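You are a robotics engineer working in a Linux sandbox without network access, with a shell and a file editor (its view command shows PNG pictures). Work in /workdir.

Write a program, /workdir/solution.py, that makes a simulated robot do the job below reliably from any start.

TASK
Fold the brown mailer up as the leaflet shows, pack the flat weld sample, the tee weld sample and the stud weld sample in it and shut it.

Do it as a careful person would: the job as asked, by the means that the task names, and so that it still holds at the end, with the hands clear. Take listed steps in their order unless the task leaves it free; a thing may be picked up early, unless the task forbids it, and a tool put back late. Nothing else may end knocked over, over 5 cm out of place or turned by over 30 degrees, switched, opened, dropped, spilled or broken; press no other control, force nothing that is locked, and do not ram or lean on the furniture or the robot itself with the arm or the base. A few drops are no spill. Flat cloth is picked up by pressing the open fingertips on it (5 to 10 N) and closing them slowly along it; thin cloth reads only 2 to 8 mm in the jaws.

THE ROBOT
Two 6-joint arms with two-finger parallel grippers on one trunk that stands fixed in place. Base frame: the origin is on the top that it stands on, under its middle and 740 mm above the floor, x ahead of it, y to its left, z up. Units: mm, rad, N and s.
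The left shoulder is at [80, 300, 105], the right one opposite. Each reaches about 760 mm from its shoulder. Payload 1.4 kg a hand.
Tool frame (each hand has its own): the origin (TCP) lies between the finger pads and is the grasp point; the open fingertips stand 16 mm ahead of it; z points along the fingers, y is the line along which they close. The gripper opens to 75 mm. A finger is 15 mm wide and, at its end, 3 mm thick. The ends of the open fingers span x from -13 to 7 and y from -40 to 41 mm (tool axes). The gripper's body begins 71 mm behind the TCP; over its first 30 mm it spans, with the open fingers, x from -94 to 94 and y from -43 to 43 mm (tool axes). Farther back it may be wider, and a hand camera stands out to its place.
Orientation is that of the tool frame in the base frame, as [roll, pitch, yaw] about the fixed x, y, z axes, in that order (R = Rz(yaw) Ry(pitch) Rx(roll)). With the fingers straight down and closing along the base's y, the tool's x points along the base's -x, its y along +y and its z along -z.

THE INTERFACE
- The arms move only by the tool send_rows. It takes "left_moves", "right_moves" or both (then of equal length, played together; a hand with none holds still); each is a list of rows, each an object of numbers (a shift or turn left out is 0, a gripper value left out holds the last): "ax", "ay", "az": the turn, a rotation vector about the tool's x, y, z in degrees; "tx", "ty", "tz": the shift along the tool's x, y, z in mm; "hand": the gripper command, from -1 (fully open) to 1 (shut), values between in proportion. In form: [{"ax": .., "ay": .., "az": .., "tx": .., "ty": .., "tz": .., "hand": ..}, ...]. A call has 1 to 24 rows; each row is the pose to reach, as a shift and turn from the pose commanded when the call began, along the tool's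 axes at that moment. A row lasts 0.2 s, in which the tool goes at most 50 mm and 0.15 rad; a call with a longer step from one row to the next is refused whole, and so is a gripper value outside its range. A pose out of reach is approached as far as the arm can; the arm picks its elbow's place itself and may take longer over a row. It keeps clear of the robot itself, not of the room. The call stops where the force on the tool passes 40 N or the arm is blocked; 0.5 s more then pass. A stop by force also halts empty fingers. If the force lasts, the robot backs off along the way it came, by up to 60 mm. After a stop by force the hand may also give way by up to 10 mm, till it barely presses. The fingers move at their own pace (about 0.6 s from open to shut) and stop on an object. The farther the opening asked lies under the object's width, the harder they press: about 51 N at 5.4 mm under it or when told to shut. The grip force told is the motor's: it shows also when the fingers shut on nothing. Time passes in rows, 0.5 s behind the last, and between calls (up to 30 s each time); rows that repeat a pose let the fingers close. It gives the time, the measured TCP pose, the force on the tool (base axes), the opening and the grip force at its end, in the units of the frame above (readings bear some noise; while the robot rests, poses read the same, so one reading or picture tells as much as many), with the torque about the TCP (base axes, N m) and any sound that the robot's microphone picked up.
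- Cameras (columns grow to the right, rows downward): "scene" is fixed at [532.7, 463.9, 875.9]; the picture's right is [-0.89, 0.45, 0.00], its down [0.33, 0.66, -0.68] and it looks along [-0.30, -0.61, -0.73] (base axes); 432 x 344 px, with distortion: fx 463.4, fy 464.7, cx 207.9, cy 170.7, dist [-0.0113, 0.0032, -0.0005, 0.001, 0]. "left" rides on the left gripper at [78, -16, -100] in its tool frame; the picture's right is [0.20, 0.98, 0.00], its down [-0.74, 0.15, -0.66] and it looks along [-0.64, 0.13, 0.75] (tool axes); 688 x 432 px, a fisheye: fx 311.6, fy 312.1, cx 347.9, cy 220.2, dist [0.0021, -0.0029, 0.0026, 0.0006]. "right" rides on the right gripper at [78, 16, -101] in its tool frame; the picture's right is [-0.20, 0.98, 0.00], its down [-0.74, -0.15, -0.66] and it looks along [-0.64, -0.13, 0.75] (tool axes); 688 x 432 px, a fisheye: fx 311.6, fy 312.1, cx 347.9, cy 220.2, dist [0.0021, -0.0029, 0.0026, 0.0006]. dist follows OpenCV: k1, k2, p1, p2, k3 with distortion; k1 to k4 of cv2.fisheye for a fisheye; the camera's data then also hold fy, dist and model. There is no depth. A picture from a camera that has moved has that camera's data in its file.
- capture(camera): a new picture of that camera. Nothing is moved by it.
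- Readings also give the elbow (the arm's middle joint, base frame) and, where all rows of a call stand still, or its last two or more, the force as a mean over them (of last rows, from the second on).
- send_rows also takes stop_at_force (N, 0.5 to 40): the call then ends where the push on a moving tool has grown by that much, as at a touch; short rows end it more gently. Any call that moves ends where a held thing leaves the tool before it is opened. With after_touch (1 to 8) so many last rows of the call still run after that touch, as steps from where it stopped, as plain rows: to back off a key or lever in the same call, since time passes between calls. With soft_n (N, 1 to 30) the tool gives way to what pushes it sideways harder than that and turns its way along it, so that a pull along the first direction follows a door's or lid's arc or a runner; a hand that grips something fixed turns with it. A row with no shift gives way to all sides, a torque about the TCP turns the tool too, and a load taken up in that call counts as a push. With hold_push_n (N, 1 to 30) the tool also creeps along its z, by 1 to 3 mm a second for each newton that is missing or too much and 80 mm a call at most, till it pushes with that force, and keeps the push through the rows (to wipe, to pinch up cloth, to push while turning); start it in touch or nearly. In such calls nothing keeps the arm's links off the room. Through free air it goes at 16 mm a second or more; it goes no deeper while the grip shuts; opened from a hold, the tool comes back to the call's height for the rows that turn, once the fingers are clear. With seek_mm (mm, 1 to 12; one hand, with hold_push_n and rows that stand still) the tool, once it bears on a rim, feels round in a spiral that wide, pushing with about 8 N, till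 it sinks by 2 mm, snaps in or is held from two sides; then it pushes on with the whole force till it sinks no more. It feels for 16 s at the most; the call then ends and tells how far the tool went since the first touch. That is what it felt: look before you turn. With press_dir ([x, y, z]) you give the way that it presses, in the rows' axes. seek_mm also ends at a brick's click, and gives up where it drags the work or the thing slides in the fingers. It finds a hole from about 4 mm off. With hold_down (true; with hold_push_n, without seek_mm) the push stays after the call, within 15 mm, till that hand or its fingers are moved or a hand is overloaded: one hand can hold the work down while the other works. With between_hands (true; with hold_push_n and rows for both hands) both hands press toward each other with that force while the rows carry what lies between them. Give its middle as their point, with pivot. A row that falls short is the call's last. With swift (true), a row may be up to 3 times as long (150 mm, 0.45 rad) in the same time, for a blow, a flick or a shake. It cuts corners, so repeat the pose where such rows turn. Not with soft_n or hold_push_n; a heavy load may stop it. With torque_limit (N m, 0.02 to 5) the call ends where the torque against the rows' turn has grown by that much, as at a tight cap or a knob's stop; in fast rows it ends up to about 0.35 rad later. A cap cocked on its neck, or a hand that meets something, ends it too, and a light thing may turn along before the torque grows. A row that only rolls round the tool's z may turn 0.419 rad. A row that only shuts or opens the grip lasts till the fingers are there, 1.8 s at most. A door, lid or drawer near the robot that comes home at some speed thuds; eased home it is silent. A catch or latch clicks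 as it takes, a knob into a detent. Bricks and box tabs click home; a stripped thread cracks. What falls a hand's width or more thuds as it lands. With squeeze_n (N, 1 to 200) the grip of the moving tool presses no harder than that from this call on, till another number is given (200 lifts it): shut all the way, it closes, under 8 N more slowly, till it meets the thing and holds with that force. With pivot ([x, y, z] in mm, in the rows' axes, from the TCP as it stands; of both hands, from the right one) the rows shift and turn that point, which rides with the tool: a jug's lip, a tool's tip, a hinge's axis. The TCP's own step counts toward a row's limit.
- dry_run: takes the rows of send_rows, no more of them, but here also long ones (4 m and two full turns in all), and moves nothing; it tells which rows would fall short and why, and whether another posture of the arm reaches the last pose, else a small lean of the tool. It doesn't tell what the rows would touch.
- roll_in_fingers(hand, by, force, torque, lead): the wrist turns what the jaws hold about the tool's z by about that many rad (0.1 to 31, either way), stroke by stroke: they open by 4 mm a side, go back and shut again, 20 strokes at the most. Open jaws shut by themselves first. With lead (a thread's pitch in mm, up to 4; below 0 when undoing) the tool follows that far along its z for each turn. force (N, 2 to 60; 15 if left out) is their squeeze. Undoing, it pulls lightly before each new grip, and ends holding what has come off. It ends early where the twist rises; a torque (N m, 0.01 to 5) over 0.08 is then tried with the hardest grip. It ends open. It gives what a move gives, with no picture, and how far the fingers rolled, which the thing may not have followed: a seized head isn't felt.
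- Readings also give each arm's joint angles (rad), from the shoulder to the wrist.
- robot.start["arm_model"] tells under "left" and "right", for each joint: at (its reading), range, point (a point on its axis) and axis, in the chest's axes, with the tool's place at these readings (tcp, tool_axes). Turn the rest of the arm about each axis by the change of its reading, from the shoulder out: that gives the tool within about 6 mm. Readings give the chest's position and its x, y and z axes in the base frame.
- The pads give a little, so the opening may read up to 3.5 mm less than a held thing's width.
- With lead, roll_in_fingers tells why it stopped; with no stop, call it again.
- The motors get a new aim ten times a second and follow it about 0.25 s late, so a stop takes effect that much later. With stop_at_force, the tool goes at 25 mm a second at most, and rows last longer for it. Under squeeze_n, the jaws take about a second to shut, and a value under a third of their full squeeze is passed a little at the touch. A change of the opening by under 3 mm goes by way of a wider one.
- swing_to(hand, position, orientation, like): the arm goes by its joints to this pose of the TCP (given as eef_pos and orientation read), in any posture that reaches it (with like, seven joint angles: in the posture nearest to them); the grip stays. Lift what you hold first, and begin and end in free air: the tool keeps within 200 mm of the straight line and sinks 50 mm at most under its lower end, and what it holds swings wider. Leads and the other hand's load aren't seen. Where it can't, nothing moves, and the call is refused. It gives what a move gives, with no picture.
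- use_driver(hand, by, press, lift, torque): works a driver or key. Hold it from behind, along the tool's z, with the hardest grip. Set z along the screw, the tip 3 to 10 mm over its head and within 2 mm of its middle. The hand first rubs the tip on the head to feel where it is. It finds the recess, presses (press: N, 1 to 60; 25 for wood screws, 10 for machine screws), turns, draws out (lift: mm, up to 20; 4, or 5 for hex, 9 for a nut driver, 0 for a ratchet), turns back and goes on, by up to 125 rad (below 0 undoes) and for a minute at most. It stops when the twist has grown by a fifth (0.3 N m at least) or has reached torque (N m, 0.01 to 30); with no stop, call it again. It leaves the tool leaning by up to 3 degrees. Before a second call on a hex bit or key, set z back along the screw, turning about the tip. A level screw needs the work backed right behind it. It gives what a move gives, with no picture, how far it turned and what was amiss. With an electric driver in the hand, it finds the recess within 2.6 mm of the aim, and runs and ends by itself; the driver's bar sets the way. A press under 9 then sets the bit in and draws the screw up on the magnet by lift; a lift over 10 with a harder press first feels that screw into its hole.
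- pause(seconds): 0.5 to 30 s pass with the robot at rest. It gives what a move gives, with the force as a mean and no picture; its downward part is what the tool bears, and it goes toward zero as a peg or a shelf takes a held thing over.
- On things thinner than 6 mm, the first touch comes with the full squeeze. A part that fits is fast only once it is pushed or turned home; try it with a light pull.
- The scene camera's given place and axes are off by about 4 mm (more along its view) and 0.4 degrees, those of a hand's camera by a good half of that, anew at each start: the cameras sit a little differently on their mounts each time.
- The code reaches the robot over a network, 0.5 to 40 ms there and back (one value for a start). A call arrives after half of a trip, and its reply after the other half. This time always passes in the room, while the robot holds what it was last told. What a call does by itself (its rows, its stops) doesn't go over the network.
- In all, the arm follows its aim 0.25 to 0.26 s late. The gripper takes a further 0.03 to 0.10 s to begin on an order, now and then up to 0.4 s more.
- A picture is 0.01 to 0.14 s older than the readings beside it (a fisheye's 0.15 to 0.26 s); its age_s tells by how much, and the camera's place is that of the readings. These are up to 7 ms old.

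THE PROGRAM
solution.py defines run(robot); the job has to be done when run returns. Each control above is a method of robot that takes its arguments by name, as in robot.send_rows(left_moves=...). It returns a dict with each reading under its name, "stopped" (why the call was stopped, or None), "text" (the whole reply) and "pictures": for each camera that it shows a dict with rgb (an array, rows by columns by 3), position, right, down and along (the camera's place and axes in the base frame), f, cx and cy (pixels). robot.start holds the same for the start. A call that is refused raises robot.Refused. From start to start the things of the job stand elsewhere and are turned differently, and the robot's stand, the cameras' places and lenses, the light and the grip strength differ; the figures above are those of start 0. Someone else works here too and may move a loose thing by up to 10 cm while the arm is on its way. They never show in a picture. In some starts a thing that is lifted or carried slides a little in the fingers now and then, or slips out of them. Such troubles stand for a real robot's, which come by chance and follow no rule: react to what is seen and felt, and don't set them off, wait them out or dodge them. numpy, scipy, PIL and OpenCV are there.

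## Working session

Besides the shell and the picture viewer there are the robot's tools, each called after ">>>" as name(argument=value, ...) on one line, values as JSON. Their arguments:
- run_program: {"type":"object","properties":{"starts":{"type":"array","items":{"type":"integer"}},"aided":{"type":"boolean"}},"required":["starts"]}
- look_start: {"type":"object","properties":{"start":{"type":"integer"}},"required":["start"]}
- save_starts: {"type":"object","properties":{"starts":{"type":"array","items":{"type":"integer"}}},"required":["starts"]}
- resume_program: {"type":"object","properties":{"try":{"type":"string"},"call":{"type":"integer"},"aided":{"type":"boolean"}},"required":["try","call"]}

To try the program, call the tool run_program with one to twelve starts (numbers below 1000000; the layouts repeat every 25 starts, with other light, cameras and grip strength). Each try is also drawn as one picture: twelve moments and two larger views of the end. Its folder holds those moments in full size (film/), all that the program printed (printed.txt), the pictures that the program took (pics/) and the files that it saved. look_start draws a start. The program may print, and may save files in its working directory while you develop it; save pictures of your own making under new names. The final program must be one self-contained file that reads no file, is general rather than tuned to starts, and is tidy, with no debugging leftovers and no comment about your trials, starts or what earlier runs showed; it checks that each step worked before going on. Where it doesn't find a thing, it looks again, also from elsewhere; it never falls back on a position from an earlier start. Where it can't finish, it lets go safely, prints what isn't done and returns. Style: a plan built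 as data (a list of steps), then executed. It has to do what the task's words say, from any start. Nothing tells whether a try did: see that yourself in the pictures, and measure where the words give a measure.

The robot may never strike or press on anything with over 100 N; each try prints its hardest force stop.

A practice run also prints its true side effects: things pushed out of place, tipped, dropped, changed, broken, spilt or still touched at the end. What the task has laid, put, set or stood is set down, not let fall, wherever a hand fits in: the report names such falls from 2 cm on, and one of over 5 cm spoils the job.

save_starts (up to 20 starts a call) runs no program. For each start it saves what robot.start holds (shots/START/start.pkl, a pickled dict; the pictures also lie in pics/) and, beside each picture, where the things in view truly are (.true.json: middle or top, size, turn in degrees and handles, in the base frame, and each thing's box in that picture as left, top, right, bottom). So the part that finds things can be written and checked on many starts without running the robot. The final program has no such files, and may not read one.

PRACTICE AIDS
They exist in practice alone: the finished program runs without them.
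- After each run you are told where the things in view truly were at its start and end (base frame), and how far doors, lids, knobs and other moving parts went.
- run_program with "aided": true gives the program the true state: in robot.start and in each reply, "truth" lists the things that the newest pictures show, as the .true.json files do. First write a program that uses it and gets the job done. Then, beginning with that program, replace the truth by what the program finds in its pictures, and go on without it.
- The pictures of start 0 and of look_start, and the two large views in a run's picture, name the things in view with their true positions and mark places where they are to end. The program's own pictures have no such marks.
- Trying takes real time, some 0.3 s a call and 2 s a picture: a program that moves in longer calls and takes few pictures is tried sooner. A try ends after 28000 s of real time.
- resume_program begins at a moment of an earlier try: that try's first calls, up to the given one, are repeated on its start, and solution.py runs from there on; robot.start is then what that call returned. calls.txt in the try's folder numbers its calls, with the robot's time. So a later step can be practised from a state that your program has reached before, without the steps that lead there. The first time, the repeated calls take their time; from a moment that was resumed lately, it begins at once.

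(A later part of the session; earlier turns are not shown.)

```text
truly, at the end (base frame, mm): brown mailer middle [283.0, -23.0, 2.0], turned -140.0 degrees; flat weld sample middle [379.0, 300.0, 9.0], turned 90.0 degrees; brown mailer inside top [285.0, -26.0, 3.0], turned -140.0 degrees; stud weld sample middle [230.0, 286.0, 11.0], turned 83.0 degrees; brown mailer right lid wing middle [290.0, -186.0, 81.0], turned to -1.3 degrees (shut 90.0, open 0.0); brown mailer tuck flap middle [400.0, -162.0, 137.0], turned to -0.0 degrees (shut 90.0, open 0.0); brown mailer lid middle [365.0, -121.0, 82.0], turned to 0.1 degrees (shut 90.0, open 0.0); brown mailer right back ear middle [249.0, -125.0, 37.0], turned to 72.8 degrees (shut 90.0, open 0.0); brown mailer back wall middle [330.0, -79.0, 24.0], turned to 46.2 degrees (shut 90.0, open 0.0); brown mailer right inner wall middle [146.0, -138.0, 22.0], turned to 41.3 degrees (shut 90.0, open 0.0); brown mailer left inner wall middle [386.0, 64.0, 60.0], turned to 54.1 degrees (shut 90.0, open 0.0); brown mailer right wall top middle [166.0, -122.0, 2.0], turned to 0.5 degrees (shut 90.0, open 0.0); brown mailer left wall top middle [394.0, 71.0, 30.0], turned to 35.0 degrees (shut 90.0, open 0.0); brown mailer right outer wall middle [192.0, -100.0, 2.0], turned to 0.1 degrees (shut 90.0, open 0.0); brown mailer left lid wing middle [441.0, -58.0, 82.0], turned to -0.1 degrees (shut 90.0, open 0.0); brown mailer left front ear middle [329.0, 55.0, 32.0], turned to 88.8 degrees (shut 90.0, open 0.0)
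truly, parts that move: brown mailer right front ear turns from 90 (shut) to 0 (open) degrees: -0 at the start, -27.5 to 152.3 on the way, 89.9 at the end; brown mailer right wall top turns from 90 (shut) to 0 (open) degrees: -0 at the start, -1.3 to 0.8 on the way, 0.5 at the end; brown mailer right inner wall turns from 90 (shut) to 0 (open) degrees: -0 at the start, -0.1 to 77.8 on the way, 41.3 at the end; brown mailer right outer wall turns from 90 (shut) to 0 (open) degrees: -0 at the start, -0.2 to 1.7 on the way, 0.1 at the end; brown mailer front wall turns from 90 (shut) to 0 (open) degrees: 0 at the start, 0 to 147.9 on the way, 87.2 at the end; brown mailer right back ear turns from 90 (shut) to 0 (open) degrees: 0 at the start, 0 to 150.7 on the way, 72.8 at the end; brown mailer back wall turns from 90 (shut) to 0 (open) degrees: -0 at the start, -0.1 to 92.8 on the way, 46.2 at the end; brown mailer tuck flap turns from 90 (shut) to 0 (open) degrees: -0 at the start, -0 to -0 on the way, -0 at the end

start 11: the program ran to its end; ended at 368 s after 230 calls; force stops 0; side effects: none; picture: runs/062_start11/film.png
truly, at the start (base frame, mm): brown mailer middle [199.0, -210.0, 2.0], turned 92.0 degrees; flat weld sample middle [139.0, 166.0, 9.0], turned -70.0 degrees; brown mailer inside top [195.0, -210.0, 3.0], turned 92.0 degrees; tee weld sample middle [262.0, 158.0, 9.0], turned 128.0 degrees; stud weld sample middle [-3.0, 146.0, 11.0], turned -93.0 degrees; brown mailer left front ear middle [284.0, -314.0, 2.0], turned to -0.0 degrees (shut 90.0, open 0.0); brown mailer front wall middle [281.0, -207.0, 2.0], turned to 0.0 degrees (shut 90.0, open 0.0); brown mailer left outer wall middle [204.0, -329.0, 2.0], turned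 to -0.0 degrees (shut 90.0, open 0.0); brown mailer left wall top middle [206.0, -363.0, 2.0], turned to -0.0 degrees (shut 90.0, open 0.0); brown mailer left inner wall middle [207.0, -396.0, 2.0], turned to -0.0 degrees (shut 90.0, open 0.0); brown mailer right front ear middle [275.0, -99.0, 2.0], turned to -0.0 degrees (shut 90.0, open 0.0); brown mailer left back ear middle [123.0, -321.0, 2.0], turned to 0.0 degrees (shut 90.0, open 0.0); brown mailer right outer wall middle [194.0, -91.0, 2.0], turned to -0.0 degrees (shut 90.0, open 0.0); brown mailer back wall middle [117.0, -214.0, 2.0], turned to -0.0 degrees (shut 90.0, open 0.0); brown mailer left lid wing middle [41.0, -316.0, 2.0], turned to 0.0 degrees (shut 90.0, open 0.0); brown mailer lid middle [37.0, -217.0, 2.0], turned to -0.0 degrees (shut 90.0, open 0.0)
truly, at the end (base frame, mm): brown mailer middle [199.0, -210.0, 2.0], turned 92.0 degrees; flat weld sample middle [140.0, -529.0, 9.0], turned 20.0 degrees; brown mailer inside top [195.0, -210.0, 3.0], turned 92.0 degrees; tee weld sample middle [214.0, 406.0, 9.0], turned -142.0 degrees; stud weld sample middle [-4.0, 145.0, 11.0], turned -94.0 degrees; brown mailer left front ear middle [284.0, -314.0, 2.0], turned to -0.0 degrees (shut 90.0, open 0.0); brown mailer left wall top middle [206.0, -363.0, 2.0], turned to -0.0 degrees (shut 90.0, open 0.0); brown mailer left outer wall middle [204.0, -329.0, 2.0], turned to -0.0 degrees (shut 90.0, open 0.0); brown mailer left inner wall middle [207.0, -396.0, 2.0], turned to -0.0 degrees (shut 90.0, open 0.0); brown mailer front wall middle [281.0, -207.0, 2.0], turned to 0.0 degrees (shut 90.0, open 0.0); brown mailer left back ear middle [123.0, -321.0, 2.0], turned to 0.0 degrees (shut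 90.0, open 0.0); brown mailer back wall middle [117.0, -214.0, 2.0], turned to -0.0 degrees (shut 90.0, open 0.0); brown mailer right front ear middle [275.0, -99.0, 2.0], turned to -0.0 degrees (shut 90.0, open 0.0); brown mailer left lid wing middle [41.0, -316.0, 2.0], turned to 0.0 degrees (shut 90.0, open 0.0); brown mailer right outer wall middle [194.0, -91.0, 2.0], turned to -0.0 degrees (shut 90.0, open 0.0); brown mailer lid middle [37.0, -217.0, 2.0], turned to -0.0 degrees (shut 90.0, open 0.0)
truly, parts that move: brown mailer left front ear turns from 90 (shut) to 0 (open) degrees: -0 at the start, -0 to -0 on the way, -0 at the end; brown mailer front wall turns from 90 (shut) to 0 (open) degrees: 0 at the start, 0 to 0 on the way, 0 at the end; brown mailer left outer wall turns from 90 (shut) to 0 (open) degrees: -0 at the start, -0 to -0 on the way, -0 at the end; brown mailer left wall top turns from 90 (shut) to 0 (open) degrees: -0 at the start, -0 to -0 on the way, -0 at the end; brown mailer left inner wall turns from 90 (shut) to 0 (open) degrees: -0 at the start, -0 to -0 on the way, -0 at the end; brown mailer right front ear turns from 90 (shut) to 0 (open) degrees: -0 at the start, -0 to -0 on the way, -0 at the end; brown mailer left back ear turns from 90 (shut) to 0 (open) degrees: 0 at the start, 0 to 0 on the way, 0 at the end; brown mailer right outer wall turns from 90 (shut) to 0 (open) degrees: -0 at the start, -0 to -0 on the way, -0 at the end

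start 12: the program ran to its end; ended at 1587 s after 928 calls; force stops 2, the hardest at 47 N; side effects: none; picture: runs/062_start12/film.png
truly, at the start (base frame, mm): brown mailer middle [176.0, -178.0, 2.0], turned 82.0 degrees; flat weld sample middle [379.0, -15.0, 9.0], turned 112.0 degrees; brown mailer inside top [172.0, -178.0, 3.0], turned 82.0 degrees; tee weld sample middle [337.0, 97.0, 9.0], turned -83.0 degrees; stud weld sample middle [108.0, 84.0, 11.0], turned -141.0 degrees; brown mailer left front ear middle [241.0, -296.0, 2.0], turned to -0.0 degrees (shut 90.0, open 0.0); brown mailer front wall middle [256.0, -189.0, 2.0], turned to 0.0 degrees (shut 90.0, open 0.0); brown mailer left outer wall middle [159.0, -296.0, 2.0], turned to -0.0 degrees (shut 90.0, open 0.0); brown mailer left wall top middle [155.0, -330.0, 2.0], turned to -0.0 degrees (shut 90.0, open 0.0); brown mailer right front ear middle [270.0, -83.0, 2.0], turned to -0.0 degrees (shut 90.0, open 0.0); brown mailer left inner wall middle [150.0, -362.0, 2.0], turned to -0.0 degrees (shut 90.0, open 0.0); brown mailer right outer wall middle [192.0, -60.0, 2.0], turned to -0.0 degrees (shut 90.0, open 0.0); brown mailer left back ear middle [81.0, -274.0, 2.0], turned to 0.0 degrees (shut 90.0, open 0.0); brown mailer back wall middle [94.0, -167.0, 2.0], turned to -0.0 degrees (shut 90.0, open 0.0); brown mailer right wall top middle [196.0, -27.0, 2.0], turned to -0.0 degrees (shut 90.0, open 0.0); brown mailer right inner wall middle [201.0, 6.0, 2.0], turned to -0.0 degrees (shut 90.0, open 0.0)
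truly, at the end (base frame, mm): brown mailer middle [267.0, 2.0, 1.0], turned -88.0 degrees; flat weld sample middle [298.0, 12.0, 12.0], turned 92.0 degrees; brown mailer inside top [271.0, 2.0, 3.0], turned -88.0 degrees; tee weld sample middle [236.0, 402.0, 9.0], turned -148.0 degrees; brown mailer left lid wing middle [328.0, 103.0, 112.0], turned to -0.7 degrees (shut 90.0, open 0.0); brown mailer right lid wing middle [333.0, -96.0, 112.0], turned to 1.0 degrees (shut 90.0, open 0.0); brown mailer right wall top middle [270.0, -84.0, 62.0], turned to 92.2 degrees (shut 90.0, open 0.0); brown mailer left wall top middle [265.0, 87.0, 62.0], turned to 91.9 degrees (shut 90.0, open 0.0); brown mailer right back ear middle [302.0, -83.0, 33.0], turned to 89.4 degrees (shut 90.0, open 0.0); brown mailer right outer wall middle [270.0, -87.0, 32.0], turned to 89.5 degrees (shut 90.0, open 0.0); brown mailer left outer wall middle [265.0, 90.0, 32.0], turned to 89.5 degrees (shut 90.0, open 0.0); brown mailer right inner wall middle [270.0, -80.0, 33.0], turned to 87.2 degrees (shut 90.0, open 0.0); brown mailer tuck flap middle [338.0, 4.0, 188.0], turned to -0.0 degrees (shut 90.0, open 0.0); brown mailer lid middle [330.0, 3.0, 112.0], turned to -0.3 degrees (shut 90.0, open 0.0); brown mailer back wall middle [322.0, 3.0, 32.0], turned to 84.2 degrees (shut 90.0, open 0.0); brown mailer front wall middle [216.0, 0.0, 32.0], turned to 89.6 degrees (shut 90.0, open 0.0)
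truly, parts that move: brown mailer left front ear turns from 90 (shut) to 0 (open) degrees: -0 at the start, -24.2 to 152.1 on the way, 89.4 at the end; brown mailer front wall turns from 90 (shut) to 0 (open) degrees: 0 at the start, 0 to 146.8 on the way, 89.6 at the end; brown mailer left outer wall turns from 90 (shut) to 0 (open) degrees: -0 at the start, -0.2 to 90.5 on the way, 89.5 at the end; brown mailer left wall top turns from 90 (shut) to 0 (open) degrees: -0 at the start, -2.9 to 94.1 on the way, 91.9 at the end; brown mailer right front ear turns from 90 (shut) to 0 (open) degrees: -0 at the start, -24.2 to 151.9 on the way, 89.4 at the end; brown mailer left inner wall turns from 90 (shut) to 0 (open) degrees: -0 at the start, -0.1 to 104.9 on the way, 87.5 at the end; brown mailer right outer wall turns from 90 (shut) to 0 (open) degrees: -0 at the start, -0.2 to 90.8 on the way, 89.5 at the end; brown mailer left back ear turns from 90 (shut) to 0 (open) degrees: 0 at the start, 0 to 151.1 on the way, 89.4 at the end

start 17: the program ran to its end; ended at 1600 s after 951 calls; force stops 0; side effects: none; picture: runs/062_start17/film.png
truly, at the start (base frame, mm): brown mailer middle [256.0, -336.0, 2.0], turned 120.0 degrees; flat weld sample middle [315.0, -97.0, 9.0], turned -74.0 degrees; brown mailer inside top [253.0, -338.0, 3.0], turned 120.0 degrees; tee weld sample middle [296.0, 118.0, 9.0], turned 104.0 degrees; stud weld sample middle [235.0, 6.0, 11.0], turned -33.0 degrees; brown mailer front wall middle [327.0, -295.0, 2.0], turned to 0.0 degrees (shut 90.0, open 0.0); brown mailer left front ear middle [380.0, -389.0, 2.0], turned to -0.0 degrees (shut 90.0, open 0.0); brown mailer right front ear middle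 [272.0, -203.0, 2.0], turned to -0.0 degrees (shut 90.0, open 0.0); brown mailer left outer wall middle [316.0, -439.0, 2.0], turned to -0.0 degrees (shut 90.0, open 0.0); brown mailer left wall top middle [333.0, -468.0, 2.0], turned to -0.0 degrees (shut 90.0, open 0.0); brown mailer left inner wall middle [349.0, -497.0, 2.0], turned to -0.0 degrees (shut 90.0, open 0.0); brown mailer right outer wall middle [196.0, -233.0, 2.0], turned to -0.0 degrees (shut 90.0, open 0.0); brown mailer back wall middle [185.0, -377.0, 2.0], turned to -0.0 degrees (shut 90.0, open 0.0); brown mailer left back ear middle [240.0, -469.0, 2.0], turned to 0.0 degrees (shut 90.0, open 0.0); brown mailer right wall top middle [179.0, -204.0, 2.0], turned to -0.0 degrees (shut 90.0, open 0.0); brown mailer right inner wall middle [163.0, -175.0, 2.0], turned to -0.0 degrees (shut 90.0, open 0.0)
truly, at the end (base frame, mm): brown mailer middle [270.0, 3.0, 1.0], turned -89.0 degrees; flat weld sample middle [298.0, -9.0, 12.0], turned 92.0 degrees; brown mailer inside top [274.0, 3.0, 3.0], turned -89.0 degrees; tee weld sample middle [321.0, 300.0, 9.0], turned 91.0 degrees; stud weld sample middle [86.0, -589.0, 11.0], turned 96.0 degrees; brown mailer left lid wing middle [331.0, 104.0, 112.0], turned to -0.8 degrees (shut 90.0, open 0.0); brown mailer right lid wing middle [336.0, -95.0, 112.0], turned to -0.6 degrees (shut 90.0, open 0.0); brown mailer left wall top middle [268.0, 88.0, 62.0], turned to 92.1 degrees (shut 90.0, open 0.0); brown mailer right wall top middle [272.0, -82.0, 62.0], turned to 92.3 degrees (shut 90.0, open 0.0); brown mailer left back ear middle [300.0, 89.0, 33.0], turned to 89.4 degrees (shut 90.0, open 0.0); brown mailer left outer wall middle [268.0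, 92.0, 32.0], turned to 89.5 degrees (shut 90.0, open 0.0); brown mailer right back ear middle [304.0, -81.0, 33.0], turned to 89.4 degrees (shut 90.0, open 0.0); brown mailer right outer wall middle [272.0, -85.0, 32.0], turned to 89.5 degrees (shut 90.0, open 0.0); brown mailer left inner wall middle [268.0, 85.0, 33.0], turned to 87.3 degrees (shut 90.0, open 0.0); brown mailer left front ear middle [239.0, 88.0, 31.0], turned to 89.4 degrees (shut 90.0, open 0.0); brown mailer right inner wall middle [272.0, -78.0, 33.0], turned to 87.0 degrees (shut 90.0, open 0.0)
truly, parts that move: brown mailer front wall turns from 90 (shut) to 0 (open) degrees: 0 at the start, 0 to 148.4 on the way, 88.8 at the end; brown mailer left front ear turns from 90 (shut) to 0 (open) degrees: -0 at the start, -27.8 to 152.4 on the way, 89.4 at the end; brown mailer right front ear turns from 90 (shut) to 0 (open) degrees: -0 at the start, -27.8 to 151.9 on the way, 89.4 at the end; brown mailer left outer wall turns from 90 (shut) to 0 (open) degrees: -0 at the start, -0.2 to 90.5 on the way, 89.5 at the end; brown mailer left wall top turns from 90 (shut) to 0 (open) degrees: -0 at the start, -2.4 to 94 on the way, 92.1 at the end; brown mailer left inner wall turns from 90 (shut) to 0 (open) degrees: -0 at the start, -0 to 106.8 on the way, 87.3 at the end; brown mailer right outer wall turns from 90 (shut) to 0 (open) degrees: -0 at the start, -0.7 to 91 on the way, 89.5 at the end; brown mailer back wall turns from 90 (shut) to 0 (open) degrees: -0 at the start, -0.2 to 91.3 on the way, 84.2 at the end

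start 24: the program ran to its end; ended at 1373 s after 841 calls; force stops 0; side effects: none; picture: runs/062_start24/film.png
truly, at the start (base frame, mm): brown mailer middle [176.0, -69.0, 2.0], turned 77.0 degrees; flat weld sample middle [149.0, 211.0, 9.0], turned 2.0 degrees; brown mailer inside top [172.0, -68.0, 3.0], turned 77.0 degrees; tee weld sample middle [322.0, 87.0, 9.0], turned 166.0 degrees; stud weld sample middle [203.0, 127.0, 13.0], turned 64.0 degrees; brown mailer left front ear middle [230.0, -192.0, 2.0], turned to -0.0 degrees (shut 90.0, open 0.0); brown mailer front wall middle [255.0, -88.0, 2.0], turned to -0.0 degrees (shut 90.0, open 0.0); brown mailer right inner wall middle [219.0, 111.0, 2.0], turned to 0.0 degrees (shut 90.0, open 0.0); brown mailer left wall top middle [141.0, -218.0, 2.0], turned to -0.0 degrees (shut 90.0, open 0.0); brown mailer left inner wall middle [133.0, -250.0, 2.0], turned to -0.0 degrees (shut 90.0, open 0.0); brown mailer left outer wall middle [148.0, -185.0, 2.0], turned to -0.0 degrees (shut 90.0, open 0.0); brown mailer right wall top middle [211.0, 79.0, 2.0], turned to -0.0 degrees (shut 90.0, open 0.0); brown mailer right front ear middle [279.0, 17.0, 2.0], turned to -0.0 degrees (shut 90.0, open 0.0); brown mailer right outer wall middle [203.0, 46.0, 2.0], turned to -0.0 degrees (shut 90.0, open 0.0); brown mailer left back ear middle [73.0, -155.0, 2.0], turned to 0.0 degrees (shut 90.0, open 0.0); brown mailer back wall middle [96.0, -50.0, 2.0], turned to 0.0 degrees (shut 90.0, open 0.0)
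truly, at the end (base frame, mm): brown mailer middle [273.0, -25.0, 2.0], turned -127.0 degrees; flat weld sample middle [101.0, 464.0, 9.0], turned -14.0 degrees; brown mailer inside top [276.0, -27.0, 3.0], turned -127.0 degrees; tee weld sample middle [295.0, -361.0, 9.0], turned 75.0 degrees; stud weld sample middle [224.0, -437.0, 11.0], turned -40.0 degrees; brown mailer right lid wing middle [314.0, -182.0, 82.0], turned to 0.9 degrees (shut 90.0, open 0.0); brown mailer tuck flap middle [417.0, -136.0, 137.0], turned to -0.1 degrees (shut 90.0, open 0.0); brown mailer right back ear middle [263.0, -129.0, 38.0], turned to 80.1 degrees (shut 90.0, open 0.0); brown mailer lid middle [375.0, -103.0, 81.0], turned to 0.0 degrees (shut 90.0, open 0.0); brown mailer right inner wall middle [164.0, -167.0, 20.0], turned to 37.4 degrees (shut 90.0, open 0.0); brown mailer left inner wall middle [355.0, 82.0, 60.0], turned to 52.3 degrees (shut 90.0, open 0.0); brown mailer right wall top middle [180.0, -146.0, 2.0], turned to 0.4 degrees (shut 90.0, open 0.0); brown mailer left wall top middle [361.0, 90.0, 30.0], turned to 38.3 degrees (shut 90.0, open 0.0); brown mailer right outer wall middle [200.0, -119.0, 2.0], turned to 0.0 degrees (shut 90.0, open 0.0); brown mailer back wall middle [331.0, -69.0, 24.0], turned to 46.0 degrees (shut 90.0, open 0.0); brown mailer left front ear middle [300.0, 62.0, 33.0], turned to 89.1 degrees (shut 90.0, open 0.0)
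truly, parts that move: brown mailer left front ear turns from 90 (shut) to 0 (open) degrees: -0 at the start, -10.9 to 152.8 on the way, 89.1 at the end; brown mailer front wall turns from 90 (shut) to 0 (open) degrees: -0 at the start, -0 to 141.7 on the way, 84.7 at the end; brown mailer right inner wall turns from 90 (shut) to 0 (open) degrees: 0 at the start, 0 to 70.5 on the way, 37.4 at the end; brown mailer left wall top turns from 90 (shut) to 0 (open) degrees: -0 at the start, -3 to 85.3 on the way, 38.3 at the end; brown mailer left inner wall turns from 90 (shut) to 0 (open) degrees: -0 at the start, -0 to 110.8 on the way, 52.3 at the end; brown mailer left outer wall turns from 90 (shut) to 0 (open) degrees: -0 at the start, -2 to 90.8 on the way, 24.6 at the end; brown mailer right wall top turns from 90 (shut) to 0 (open) degrees: -0 at the start, -2.1 to 0.8 on the way, 0.4 at the end; brown mailer right front ear turns from 90 (shut) to 0 (open) degrees: -0 at the start, -10.9 to 151.9 on the way, 86.6 at the end
```

```bash
cd /workdir && tail -3 /tmp/mon.txt; sort -k2 -n /tmp/mon.txt | tail -2; for s in 0 1 3 5 7 9 11 12 17 24; do echo "== $s"; cat runs/062_start$s/printed.txt | cut -c1-200 | tail -14; done
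```

```text
02:16:37 355 0.37
02:17:07 349 0.22
02:17:37 325 0.13
01:38:06 1709 0.66
01:41:36 1723 0.49
== 0
== 1
== 3
== 5
== 7
== 9
== 11
== 12
== 17
== 24
```

```bash
cd /workdir && cat src/h_pack.py src/i_shut.py src/y_plan.py
```

```text
    def find_sample(self, name):
        """Where a sample lies on the table. Looks around for it if that isn't known."""
        eyes, lookouts = self.eyes, self.look_around()
        while eyes.sample(name) is None:
            hand = next(lookouts, None)
            if not hand:
                raise Trouble("the %s sample isn't to be seen" % name)
            eyes.glance(hand)
            eyes.note_table()
        return eyes.sample(name)

    def reach(self, hand, place):
        return np.hypot(*(place[:2] - self.rig.arms[hand].foot[:2]))

    def best_grasp(self, hand, name):
        """How awkward a sample is for a hand, and the values of the least awkward grasp."""
        place, options = planar(*self.eyes.sample(name)), []
        for lean, roll, half in product((0, 12, 25, 38), (0, 8, -8, 16, -16), (0, 180)):
            tip = place @ grasp(name, lean, roll, half)
            room = self.rig.room(hand, [tip, tip @ shift(z=-50)], (), SAMPLES[name][0] + 34)
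            options.append((lean + 1.2 * abs(roll) + roll ** 2 / 12 + 4 * max(0, 14 - room) - 0.02 * min(room, 60), (lean, roll, half)))
            if options[-1][0] < 0:
                break
        cost, values = min(options)
        return cost + 0.1 * max(0, self.reach(hand, self.eyes.sample(name)) - 420), values

    def pick(self, hand, name):
        """Grips a sample from above and lifts it. Gives the fingertips' pose in the sample's frame."""
        rig, eyes, arm, (across, weight, _) = self.rig, self.eyes, self.rig.arms[hand], SAMPLES[name]
        for _ in range(4):
            place = self.find_sample(name)
            cost, (lean, roll, half) = self.best_grasp(hand, name)
            if cost > HOPELESS:
                raise Trouble("the %s hand has no room at the %s sample" % (hand, name))
            tip = planar(*place) @ grasp(name, lean, roll, half)
            rig.make_way(hand, [tip])
            rig.travel(hand, tip @ shift(z=-70), across + 34)
            eyes.glance(hand)
            fit, seen = eyes.samples_in(eyes.plan(place, 220, 5)).get(name, (0, None))
            eyes.sightings[name] = [(1, seen)] if fit > 0.55 else []
            if fit > 0.55 and max(np.hypot(*np.subtract(seen, place)[:2]), abs(wrap(seen[2] - place[2], 180))) < 20:
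                break
        else:
            raise Trouble("the %s sample isn't where it was seen" % name)
        half += 180 * (abs(wrap(seen[2] - place[2])) > 90)
        tip = self.picked_at = planar(*seen) @ grasp(name, lean, roll, half)
        rig.move(hand, [tip @ shift(z=-28)], rest=1)
        rig.settle(hand)
        rig.move(hand, [tip], mm=12, rest=1)
        rig.grip(hand, 0)
        self.check_grip(hand, name)
        arm.load = np.array([(x, 0, 11, 16) for x in (-40, -16, 8, 32)], float)
        rig.move(hand, [shift(z=20) @ tip], push=weight * UP, mm=10)
        return grasp(name, lean, 0, half)

    def check_grip(self, hand, name):
        arm = self.rig.arms[hand]
        if abs(arm.width - SAMPLES[name][0] + 1) > 3.5:
            arm.load = POLE[:0]
            raise Trouble("the %s sample isn't in the %s hand" % (name, hand))

    def set_down(self, hand, name, goal):
        """Lowers the sample in a hand till the fingertips are at a pose, and lets go of it."""
        rig, (across, weight, _) = self.rig, SAMPLES[name]
        self.check_grip(hand, name)
        rig.settle(hand)
        rig.move(hand, [shift(z=10) @ goal], push=weight * UP, mm=14, rest=1)
        rig.settle(hand)
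        self.check_grip(hand, name)
        rig.move(hand, [goal], mm=3, rest=2)
        rig.arms[hand].load = POLE[:0]
        rig.grip(hand, across + 8)
        rig.move(hand, [goal @ shift(z=-25), goal @ shift(z=-85)], mm=14)

    def in_the_way(self, points):
        """Which points of the table the hands or the flat blank will pass over while it is folded."""
        taken = np.linalg.norm(points[..., :2] - FOR_FLAPS[:2], axis=-1) < 250
        for place in path(self.mailer.place, FOR_FLAPS) + path(FOR_FLAPS, FOR_FIRST_SIDE):
            flat = apply(inverse(place), points)[..., :2]
            for hull in HULLS.values():
                taken |= (flat @ hull[:, :2].T + hull[:, 2]).max(-1) < 32
        return taken

    def free_spot(self, hand, name, hold):
        """A place on bare table and out of the way where a hand can set a sample down; or None."""
        rig, eyes, (x, y, _) = self.rig, self.eyes, self.rig.arms[hand].foot
        spots = np.array([(x + reach * cosd(bearing), y + reach * sind(bearing), bearing + yaw)
                          for reach in range(170, 380, 15) for bearing in range(-90, 91, 5) for yaw in (0, 90)])
        points = np.array([footprint(name, spot) for spot in spots])
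        room = eyes.free(points).min(1)
        for known in (footprint(k, eyes.sample(k)) for k in SAMPLES if k != name and eyes.sample(k) is not None):
            room = np.minimum(room, np.linalg.norm(points[:, :, None] - known, axis=3).min((1, 2)) - 22)
        cost = (0.02 * np.linalg.norm(spots[:, :2] - eyes.sample(name)[:2], axis=1) - np.minimum(room, 26)
                + 0.04 * np.abs(np.hypot(spots[:, 0] - x, spots[:, 1] - y) - 270)
                - 0.06 * np.linalg.norm(spots[:, :2] - FOR_FLAPS[:2], axis=1).clip(0, 400))
        usable = (room > 12) & ~self.in_the_way(points).any(1)
        for spot in spots[usable][np.argsort(cost[usable])[:40]]:
            rooms = [min(rig.room(hand, [planar(*spot) @ turn(UP, half) @ tip], (), 60)
                         for tip in (hold, pose(hold[:3, 3], -UP, hold[:3, 0]))) for half in (0, 180)]
            if max(rooms) > 15:
                return (*spot[:2], spot[2] + 180 * np.argmax(rooms))
        return None

    def set_aside(self, name):
        """Moves a sample to a place where it is out of the way and easy to take."""
        rig, eyes, lookouts = self.rig, self.eyes, self.look_around()
        grasps = sorted((*self.best_grasp(hand, name), hand) for hand in HANDS)
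        if grasps[0][0] > HOPELESS:
            eyes.sightings[name] = []
            raise Trouble("neither hand has room at the %s sample" % name)
        while True:
            spots = [(hand, self.free_spot(hand, name, grasp(name, lean, 0, half)))
                     for cost, (lean, _, half), hand in grasps if cost < min(HOPELESS, grasps[0][0] + 45)]
            hand, spot = next(((hand, spot) for hand, spot in spots if spot), (None, None))
            if spot:
                break
            hand = next(lookouts, None)
            if not hand:
                raise Trouble("there is no free place for the %s sample" % name)
            eyes.glance(hand)
            eyes.note_table()
        hold = self.pick(hand, name)
        spot = self.free_spot(hand, name, hold) or spot
        rig.make_way(hand, [planar(*spot) @ hold])
        rig.travel(hand, shift(z=40) @ planar(*spot) @ hold, over=48, push=SAMPLES[name][1] * UP)
        self.set_down(hand, name, planar(*spot) @ hold)
        eyes.sightings[name] = [(1, spot)]
        eyes.disturb(2, 1)

    def clear_away(self, name):
        """Sets a sample aside if it lies where the mailer is to be folded, or where it is awkward to take."""
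        if (self.in_the_way(footprint(name, self.find_sample(name))).any()
                or min(self.best_grasp(hand, name)[0] for hand in HANDS) > 10):
            self.set_aside(name)

    def pack(self, name, x, y, roll):
        """Lays a sample on the mailer's floor, x toward the hand that brought the tee or brings this one."""
        rig, eyes = self.rig, self.eyes
        self.drag(FOR_PACKING, 18)
        self.find_sample(name)
        if min(self.best_grasp(hand, name)[0] for hand in HANDS) > 24:
            self.set_aside(name)
        hand = min(HANDS, key=lambda hand: self.best_grasp(hand, name)[0])
        side = rig.arms[hand].side
        x *= np.sign(eyes.packed["tee"][0]) if "tee" in eyes.packed else side
        hold = self.pick(hand, name)
        hold = turn(UP, 180 * (hold[0, 0] * side < 0)) @ hold

        def goal():
            return self.mailer.frame @ shift(x, y - 15, CARD) @ turn(AHEAD, roll) @ shift(y=15) @ hold

        rig.make_way(hand, [goal()])
        self.approach(hand, lambda: goal() @ shift(z=-85), over=100, push=SAMPLES[name][1] * UP)
        self.set_down(hand, name, goal())
        eyes.sightings[name] = []
        self.see(hand)
        if eyes.sample_inside(name) is None:
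            print("The %s sample was set down in the mailer, but the picture doesn't show it clearly." % name)
        eyes.packed[name] = (x, y, 0) if eyes.sample_inside(name) is None else eyes.sample_inside(name)

    def fold_tuck(self, hand, side):
        """Grips the upright tuck flap from the side and rolls it over till its crease has set."""
        rig, sign = self.rig, -int(side + "1")

        def hold(angle=None):
            mailer = self.mailer.but({} if angle is None else {"tuck": angle, "lid": -angle / 20})
            return mailer.flap("tuck") @ pose((36, 54 * sign, 0), (-sind(12), -sign * cosd(12), 0), np.array([-1.0, 0, 0]))

        if self.mailer.angles["tuck"] > 62:
            return
        self.drag(FOR_TUCK)
        self.take_hold(hand, hold, 50, "tuck flap", blind=True)
        rig.move(hand, [hold(angle) for angle in np.linspace(self.mailer.angles["tuck"], 140, 8)[1:]], degrees=7.7)
        rig.wait(14)
        if not rig.arms[hand].gripping:
            raise Trouble("the tuck flap has slipped from the %s hand" % hand)
        rig.move(hand, [hold(angle) for angle in np.linspace(140, 84, 4)[1:]], degrees=7.7, rest=1)
        rig.grip(hand, 30)
        rig.move(hand, [hold(84) @ shift(z=-70)])
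        self.eyes.expect("tuck", 77)
        self.eyes.loosen(["lid"], 5)
        self.eyes.disturb(10, 3)
        self.eyes.look("scene")

    def fold_wing(self, hand, side):
        """Folds a wing in, far enough for it to pass inside the side wall."""
        if self.mailer.angles["wing" + side] > 80:
            return
        self.hold_front(other(hand), FOR_PACKING)
        for _ in range(3):
            self.curl_wing(hand, side)
            if self.mailer.angles["wing" + side] > 80:
                break
        self.let_go(other(hand))
        if self.mailer.angles["wing" + side] < 80:
            raise Trouble("the wing doesn't stay in")

    def curl_wing(self, hand, side):
        """Curls a wing far round between the jaws and holds it till its crease has set. The lid gives way to that."""
        rig, name, sign = self.rig, "wing" + side, int(side + "1")
        first = min(self.mailer.angles[name], 80) - 16

        def at(angle, given=1):
            given *= np.interp(angle, (45, 90), (1, 0.35))
            crease = between(self.mailer.crease(name), self.mailer.but({"back": 91, "lid": 5}).crease(name), given)
            return curl(crease @ shift(y=-13 * sign), angle, np.interp(angle, (50, 90), (38, 33)), -38 * sign, -1,
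                        np.interp(angle, (120, 147), (22, 0)))

        rig.make_way(hand, [at(angle)[0] for angle in (0, 90, 146)])
        self.approach(hand, lambda: at(first, 0)[0] @ shift(z=-50), at(first)[1], over=130)
        rig.move(hand, [at(first, 0)[0] @ shift(z=-36)], rest=1)
        rig.settle(hand)
        rig.move(hand, [at(first, 0)[0]], mm=15)
        for angles in ((0, 10, 20), (32, 44, 56), (68, 80, 90, 100)):
            if angles[0] > first:
                push = 3.5 * self.mailer.but({name: angles[-1]}).flap(name)[:3, 2]
                rig.move(hand, *zip(*map(at, angles)), push=push, mm=10, rest=1)
        rig.move(hand, *zip(*map(at, (112, 124, 136, 147, 154, 160))), mm=10, rest=1)
        rig.wait(14)
        rig.move(hand, *zip(*map(at, (130, 110, 90, 70))), mm=12)
        rig.move(hand, [at(70)[0] @ shift(z=-60)])
        self.eyes.expect_either({name: (92, 2.5)}, {name: (15, 6)})
        self.eyes.loosen(["lid", "back"], 4.1)
        self.eyes.disturb(4, 2)
        self.see(hand)

    def lower_lid(self, hand, sign):
        """Curls the tuck flap over and swings the lid down with it between the jaws, till the flap is inside."""
        rig = self.rig

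        def curling():
            back, lid, tuck = (self.mailer.angles[name] for name in ("back", "lid", "tuck"))
            return [over_lid(self.mailer, sign, back, lid, min(0, back + lid - 90), angle)
                    for angle in np.linspace(min(tuck, 100) - 9, 121, 6)]

        rig.make_way(hand, [curling()[0][0], over_lid(self.mailer, sign, 90, 73, 28)[0]])
        self.approach(hand, lambda: curling()[0][0] @ shift(z=-40), curling()[0][1], over=curling()[0][0][2, 3] + 25)
        rig.settle(hand)
        rig.move(hand, *zip(*curling()), mm=12, rest=1)
        mailer, back, lid = self.mailer, self.mailer.angles["back"], self.mailer.angles["lid"]
        self.eyes.expect_either(*LID_CASES)
        stops = [(back, lid, min(0, back + lid - 90)), (90, np.clip(lid + 12, 28, 60), 28), (90, max(52, lid + 14), 28),
                 (90, 73, 28)]
        for first, last in zip(stops, stops[1:]):
            rig.move(hand, *zip(*(over_lid(mailer, sign, *values) for values in np.linspace(first, last, 5)[1:])),
                     push=-3 * UP, mm=10, degrees=4, rest=1)
            rig.settle(hand, 3)
        rig.move(hand, *zip(*(on_lid(mailer, sign, 90, 73, slant, 71, width)
                              for slant, width in np.linspace((28, 34), (73, 64), 6)[1:])), push=-4 * UP, degrees=5, rest=1)
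        rig.settle(hand, 3)

    def press_lid(self, hand, sign):
        """Presses the lid home with a fingertip that stands over it, and holds it till its crease has set."""
        rig, mailer = self.rig, self.mailer
        rig.move(hand, *zip(*(on_lid(mailer, sign, 90, lid, lid, 71, 64) for lid in (78, 84, 90))), push=-7 * UP, mm=6,
                 rest=1)
        rig.move(hand, [rig.arms[hand].goal], push=-12 * UP, rest=1)
        rig.wait(20)
        rig.rise(hand, 165)
        self.eyes.expect_either(*LID_CASES)
        self.eyes.disturb(4, 2)
        self.see(hand)

    def shut(self, hand, side):
        """Shuts the lid with the wings and the tuck flap inside."""
        rig, sign = self.rig, int(side + "1")
        if self.mailer.angles["lid"] < 15:
            self.drag(FOR_LID, 18)
        if self.mailer.angles["lid"] < 62:
            self.lower_lid(hand, sign)
            self.press_lid(hand, sign)
        for _ in range(2):
            if 62 < self.mailer.angles["lid"] < 80:
                rig.travel(hand, shift(z=15) @ on_lid(self.mailer, sign, 90, 73, 73, 71, 64)[0], 64, over=130)
                rig.settle(hand)
                self.press_lid(hand, sign)
        if self.mailer.angles["lid"] < 62:
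            raise Trouble("the lid has sprung open")


# ---------------------------------------------------------------- the plan

# (what is done, the creases that may be anywhere if it fails, the action, its values)
PLAN = [
    ("find the mailer", [], Job.find_mailer),
    ("aim the right hand", [], Job.survey, "right"),
    ("aim the left hand", [], Job.survey, "left"),
    ("clear the flat sample away", [], Job.clear_away, "flat"),
    ("clear the tee sample away", [], Job.clear_away, "tee"),
    ("clear the stud sample away", [], Job.clear_away, "stud"),
    ("raise the front wall", ["front"], Job.raise_flap, "front", 55),
    ("square the front wall", ["front"], Job.raise_flap, "front", 80, FOR_FLAPS),
    ("raise the first side's edge", ["inner+"], Job.raise_flap, "inner+", 32, FOR_FLAPS),
    ("raise the second side's edge", ["inner-"], Job.raise_flap, "inner-", 32, FOR_FLAPS),
    ("fold the first back ear", ["back ear+"], Job.raise_flap, "back ear+", 82, FOR_FLAPS),
    ("fold the second back ear", ["back ear-"], Job.raise_flap, "back ear-", 82, FOR_FLAPS),
    ("fold the first front ear", ["front ear+"], Job.fold_ear, "left", "+"),
    ("fold the second front ear", ["front ear-"], Job.fold_ear, "right", "-"),
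    ("fold the back wall and one side", ["back", "outer-", "top-", "inner-"], Job.fold_side, "left", "-"),
    ("fold the other side", ["outer+", "top+", "inner+"], Job.fold_side, "right", "+"),
    ("pack the flat sample", [], Job.pack, "flat", 10, 31, 20),
    ("pack the tee sample", [], Job.pack, "tee", 41, -16, 0),
    ("pack the stud sample", [], Job.pack, "stud", -22, -16, 0),
    ("fold the tuck flap", ["lid", "tuck"], Job.fold_tuck, "left", "-"),
    ("fold the first wing", ["wing-"], Job.fold_wing, "left", "-"),
    ("fold the second wing", ["wing+"], Job.fold_wing, "right", "+"),
    ("shut the lid", [], Job.shut, "right", "+"),
    ("take the hands away", [], Job.stand_clear),
]
ATTEMPTS = 4


def carry_out(job, what, loose, action, *values):
    """Does a step, if need be several times. Gives whether it worked."""
    for attempt in range(ATTEMPTS):
        try:
            if attempt:
                job.recover(loose)
            action(job, *values)
            return True
        except (Trouble, job.rig.robot.Refused) as trouble:
            print("Trying to %s: %s." % (what, trouble))
    return False


def run(robot):
    job = Job(robot)
    for index, step in enumerate(PLAN):
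        if not carry_out(job, *step):
            with suppress(Trouble, robot.Refused):
                job.stand_clear()
            print("Not done: " + "; ".join(step[0] for step in PLAN[index:]) + ".")
            return
    print("The mailer is folded, packed and shut.")
```

```bash
cd /workdir && ls runs/062_start0; cat dev/s; for s in 0 1 3 5 7 9 11 12 17 24; do echo "== $s"; grep -n -E "Trying|Working|Not done|heard|picture doesn|Error|Traceback" runs/062_start$s/log.txt | cut -c1-200 | tail -14; done
```

```text
calls.txt
film
film.png
log.txt
marks.pkl
pics
printed.txt
shots.pkl
solution.py
#!/bin/bash
# s [pattern-from] : summary of the newest runs, and the tail of each log
n=$(ls /workdir/runs | tail -1 | cut -c1-3)
for d in /workdir/runs/${n}_*; do echo "--- $(basename $d)"; if [ -n "$1" ]; then tail -$1 $d/log.txt | sed 's/  */ /g' | cut -c1-150; else grep -E "^==|TROUB|STOP|FAILED|GAP" $d/log.txt | sed 's/  */ /g'| cut -c1-120; fi; tail -6 $d/printed.txt; done
== 0
233:   [('heard', 'click')]
282:   [('heard', 'click')]
333:Trying to pack the tee sample: the tee sample isn't to be seen.
357:Trying to pack the tee sample: the tee sample isn't to be seen.
381:Trying to pack the tee sample: the tee sample isn't to be seen.
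388:Trying to pack the tee sample: neither hand has room at the tee sample.
== 1
39:Trying to clear the tee sample away: the tee sample isn't in the right hand.
252:   [('heard', 'click')]
321:   [('heard', 'click')]
439:Trying to shut the lid: the mailer isn't where it was.
== 3
955:The left hand heard no click from its side's tab.
963:Trying to fold the back wall and one side: the mailer isn't where it was.
1011:Working at a side: the mailer isn't where it was.
1033:Working at a side: the mailer isn't where it was.
1056:Working at a side: the mailer isn't where it was.
1078:Working at a side: the mailer isn't where it was.
1100:Working at a side: the mailer isn't where it was.
1122:Working at a side: the mailer isn't where it was.
1144:Working at a side: the mailer isn't where it was.
1166:Working at a side: the mailer isn't where it was.
1189:Working at a side: the mailer isn't where it was.
1211:Working at a side: the mailer isn't where it was.
1212:The left hand heard no click from its side's tab.
1220:Trying to fold the back wall and one side: the mailer isn't where it was.
== 5
229:   [('heard', 'click')]
297:   [('heard', 'click')]
350:Trying to pack the stud sample: the stud sample isn't to be seen.
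374:Trying to pack the stud sample: the stud sample isn't to be seen.
398:Trying to pack the stud sample: the stud sample isn't to be seen.
422:Trying to pack the stud sample: the stud sample isn't to be seen.
== 7
221:   [('heard', 'click')]
296:   [('heard', 'click')]
323:Trying to pack the flat sample: the flat sample isn't to be seen.
343:Trying to pack the flat sample: the right hand has no room at the flat sample.
349:Trying to pack the flat sample: neither hand has room at the flat sample.
373:Trying to pack the flat sample: the flat sample isn't to be seen.
== 9
241:Working at a side: the mailer isn't where it was.
297:Working at a side: the left hand has missed the side.
312:Working at a side: the left hand has missed the side.
322:Working at a side: the left hand has missed the side.
330:Working at a side: the left hand has missed the side.
332:The left hand heard no click from its side's tab.
344:Trying to fold the other side: the left hand has missed the side.
359:Trying to fold the other side: the left hand has missed the side.
374:Trying to fold the other side: the left hand has missed the side.
386:Trying to fold the other side: the mailer isn't where it was.
== 11
22:Trying to clear the flat sample away: the flat sample isn't in the right hand.
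37:Trying to clear the flat sample away: the flat sample isn't in the right hand.
71:Trying to clear the stud sample away: there is no clear way for the left hand.
80:Trying to clear the stud sample away: there is no clear way for the left hand.
95:Trying to clear the stud sample away: the stud sample isn't in the left hand.
114:Trying to clear the stud sample away: the stud sample isn't in the left hand.
== 12
231:   [('heard', 'click')]
287:   [('heard', 'click')]
335:Trying to pack the tee sample: the tee sample isn't to be seen.
359:Trying to pack the tee sample: the tee sample isn't to be seen.
383:Trying to pack the tee sample: the tee sample isn't to be seen.
398:Trying to pack the tee sample: neither hand has room at the tee sample.
== 17
249:   [('heard', 'click')]
314:   [('heard', 'click')]
355:Trying to pack the tee sample: the tee sample isn't to be seen.
379:Trying to pack the tee sample: the tee sample isn't to be seen.
387:Trying to pack the tee sample: neither hand has room at the tee sample.
411:Trying to pack the tee sample: the tee sample isn't to be seen.
== 24
264:Working at a side: the left hand has missed the side.
280:Working at a side: the left hand has missed the side.
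295:Working at a side: the left hand has missed the side.
311:Working at a side: the left hand has missed the side.
319:Working at a side: the left hand has missed the side.
328:Working at a side: the left hand has missed the side.
335:Working at a side: the left hand has missed the side.
336:The left hand heard no click from its side's tab.
345:Trying to fold the other side: the left hand has missed the side.
362:Trying to fold the other side: the left hand has missed the side.
376:Trying to fold the other side: the left hand has missed the side.
387:Trying to fold the other side: the mailer isn't where it was.
```

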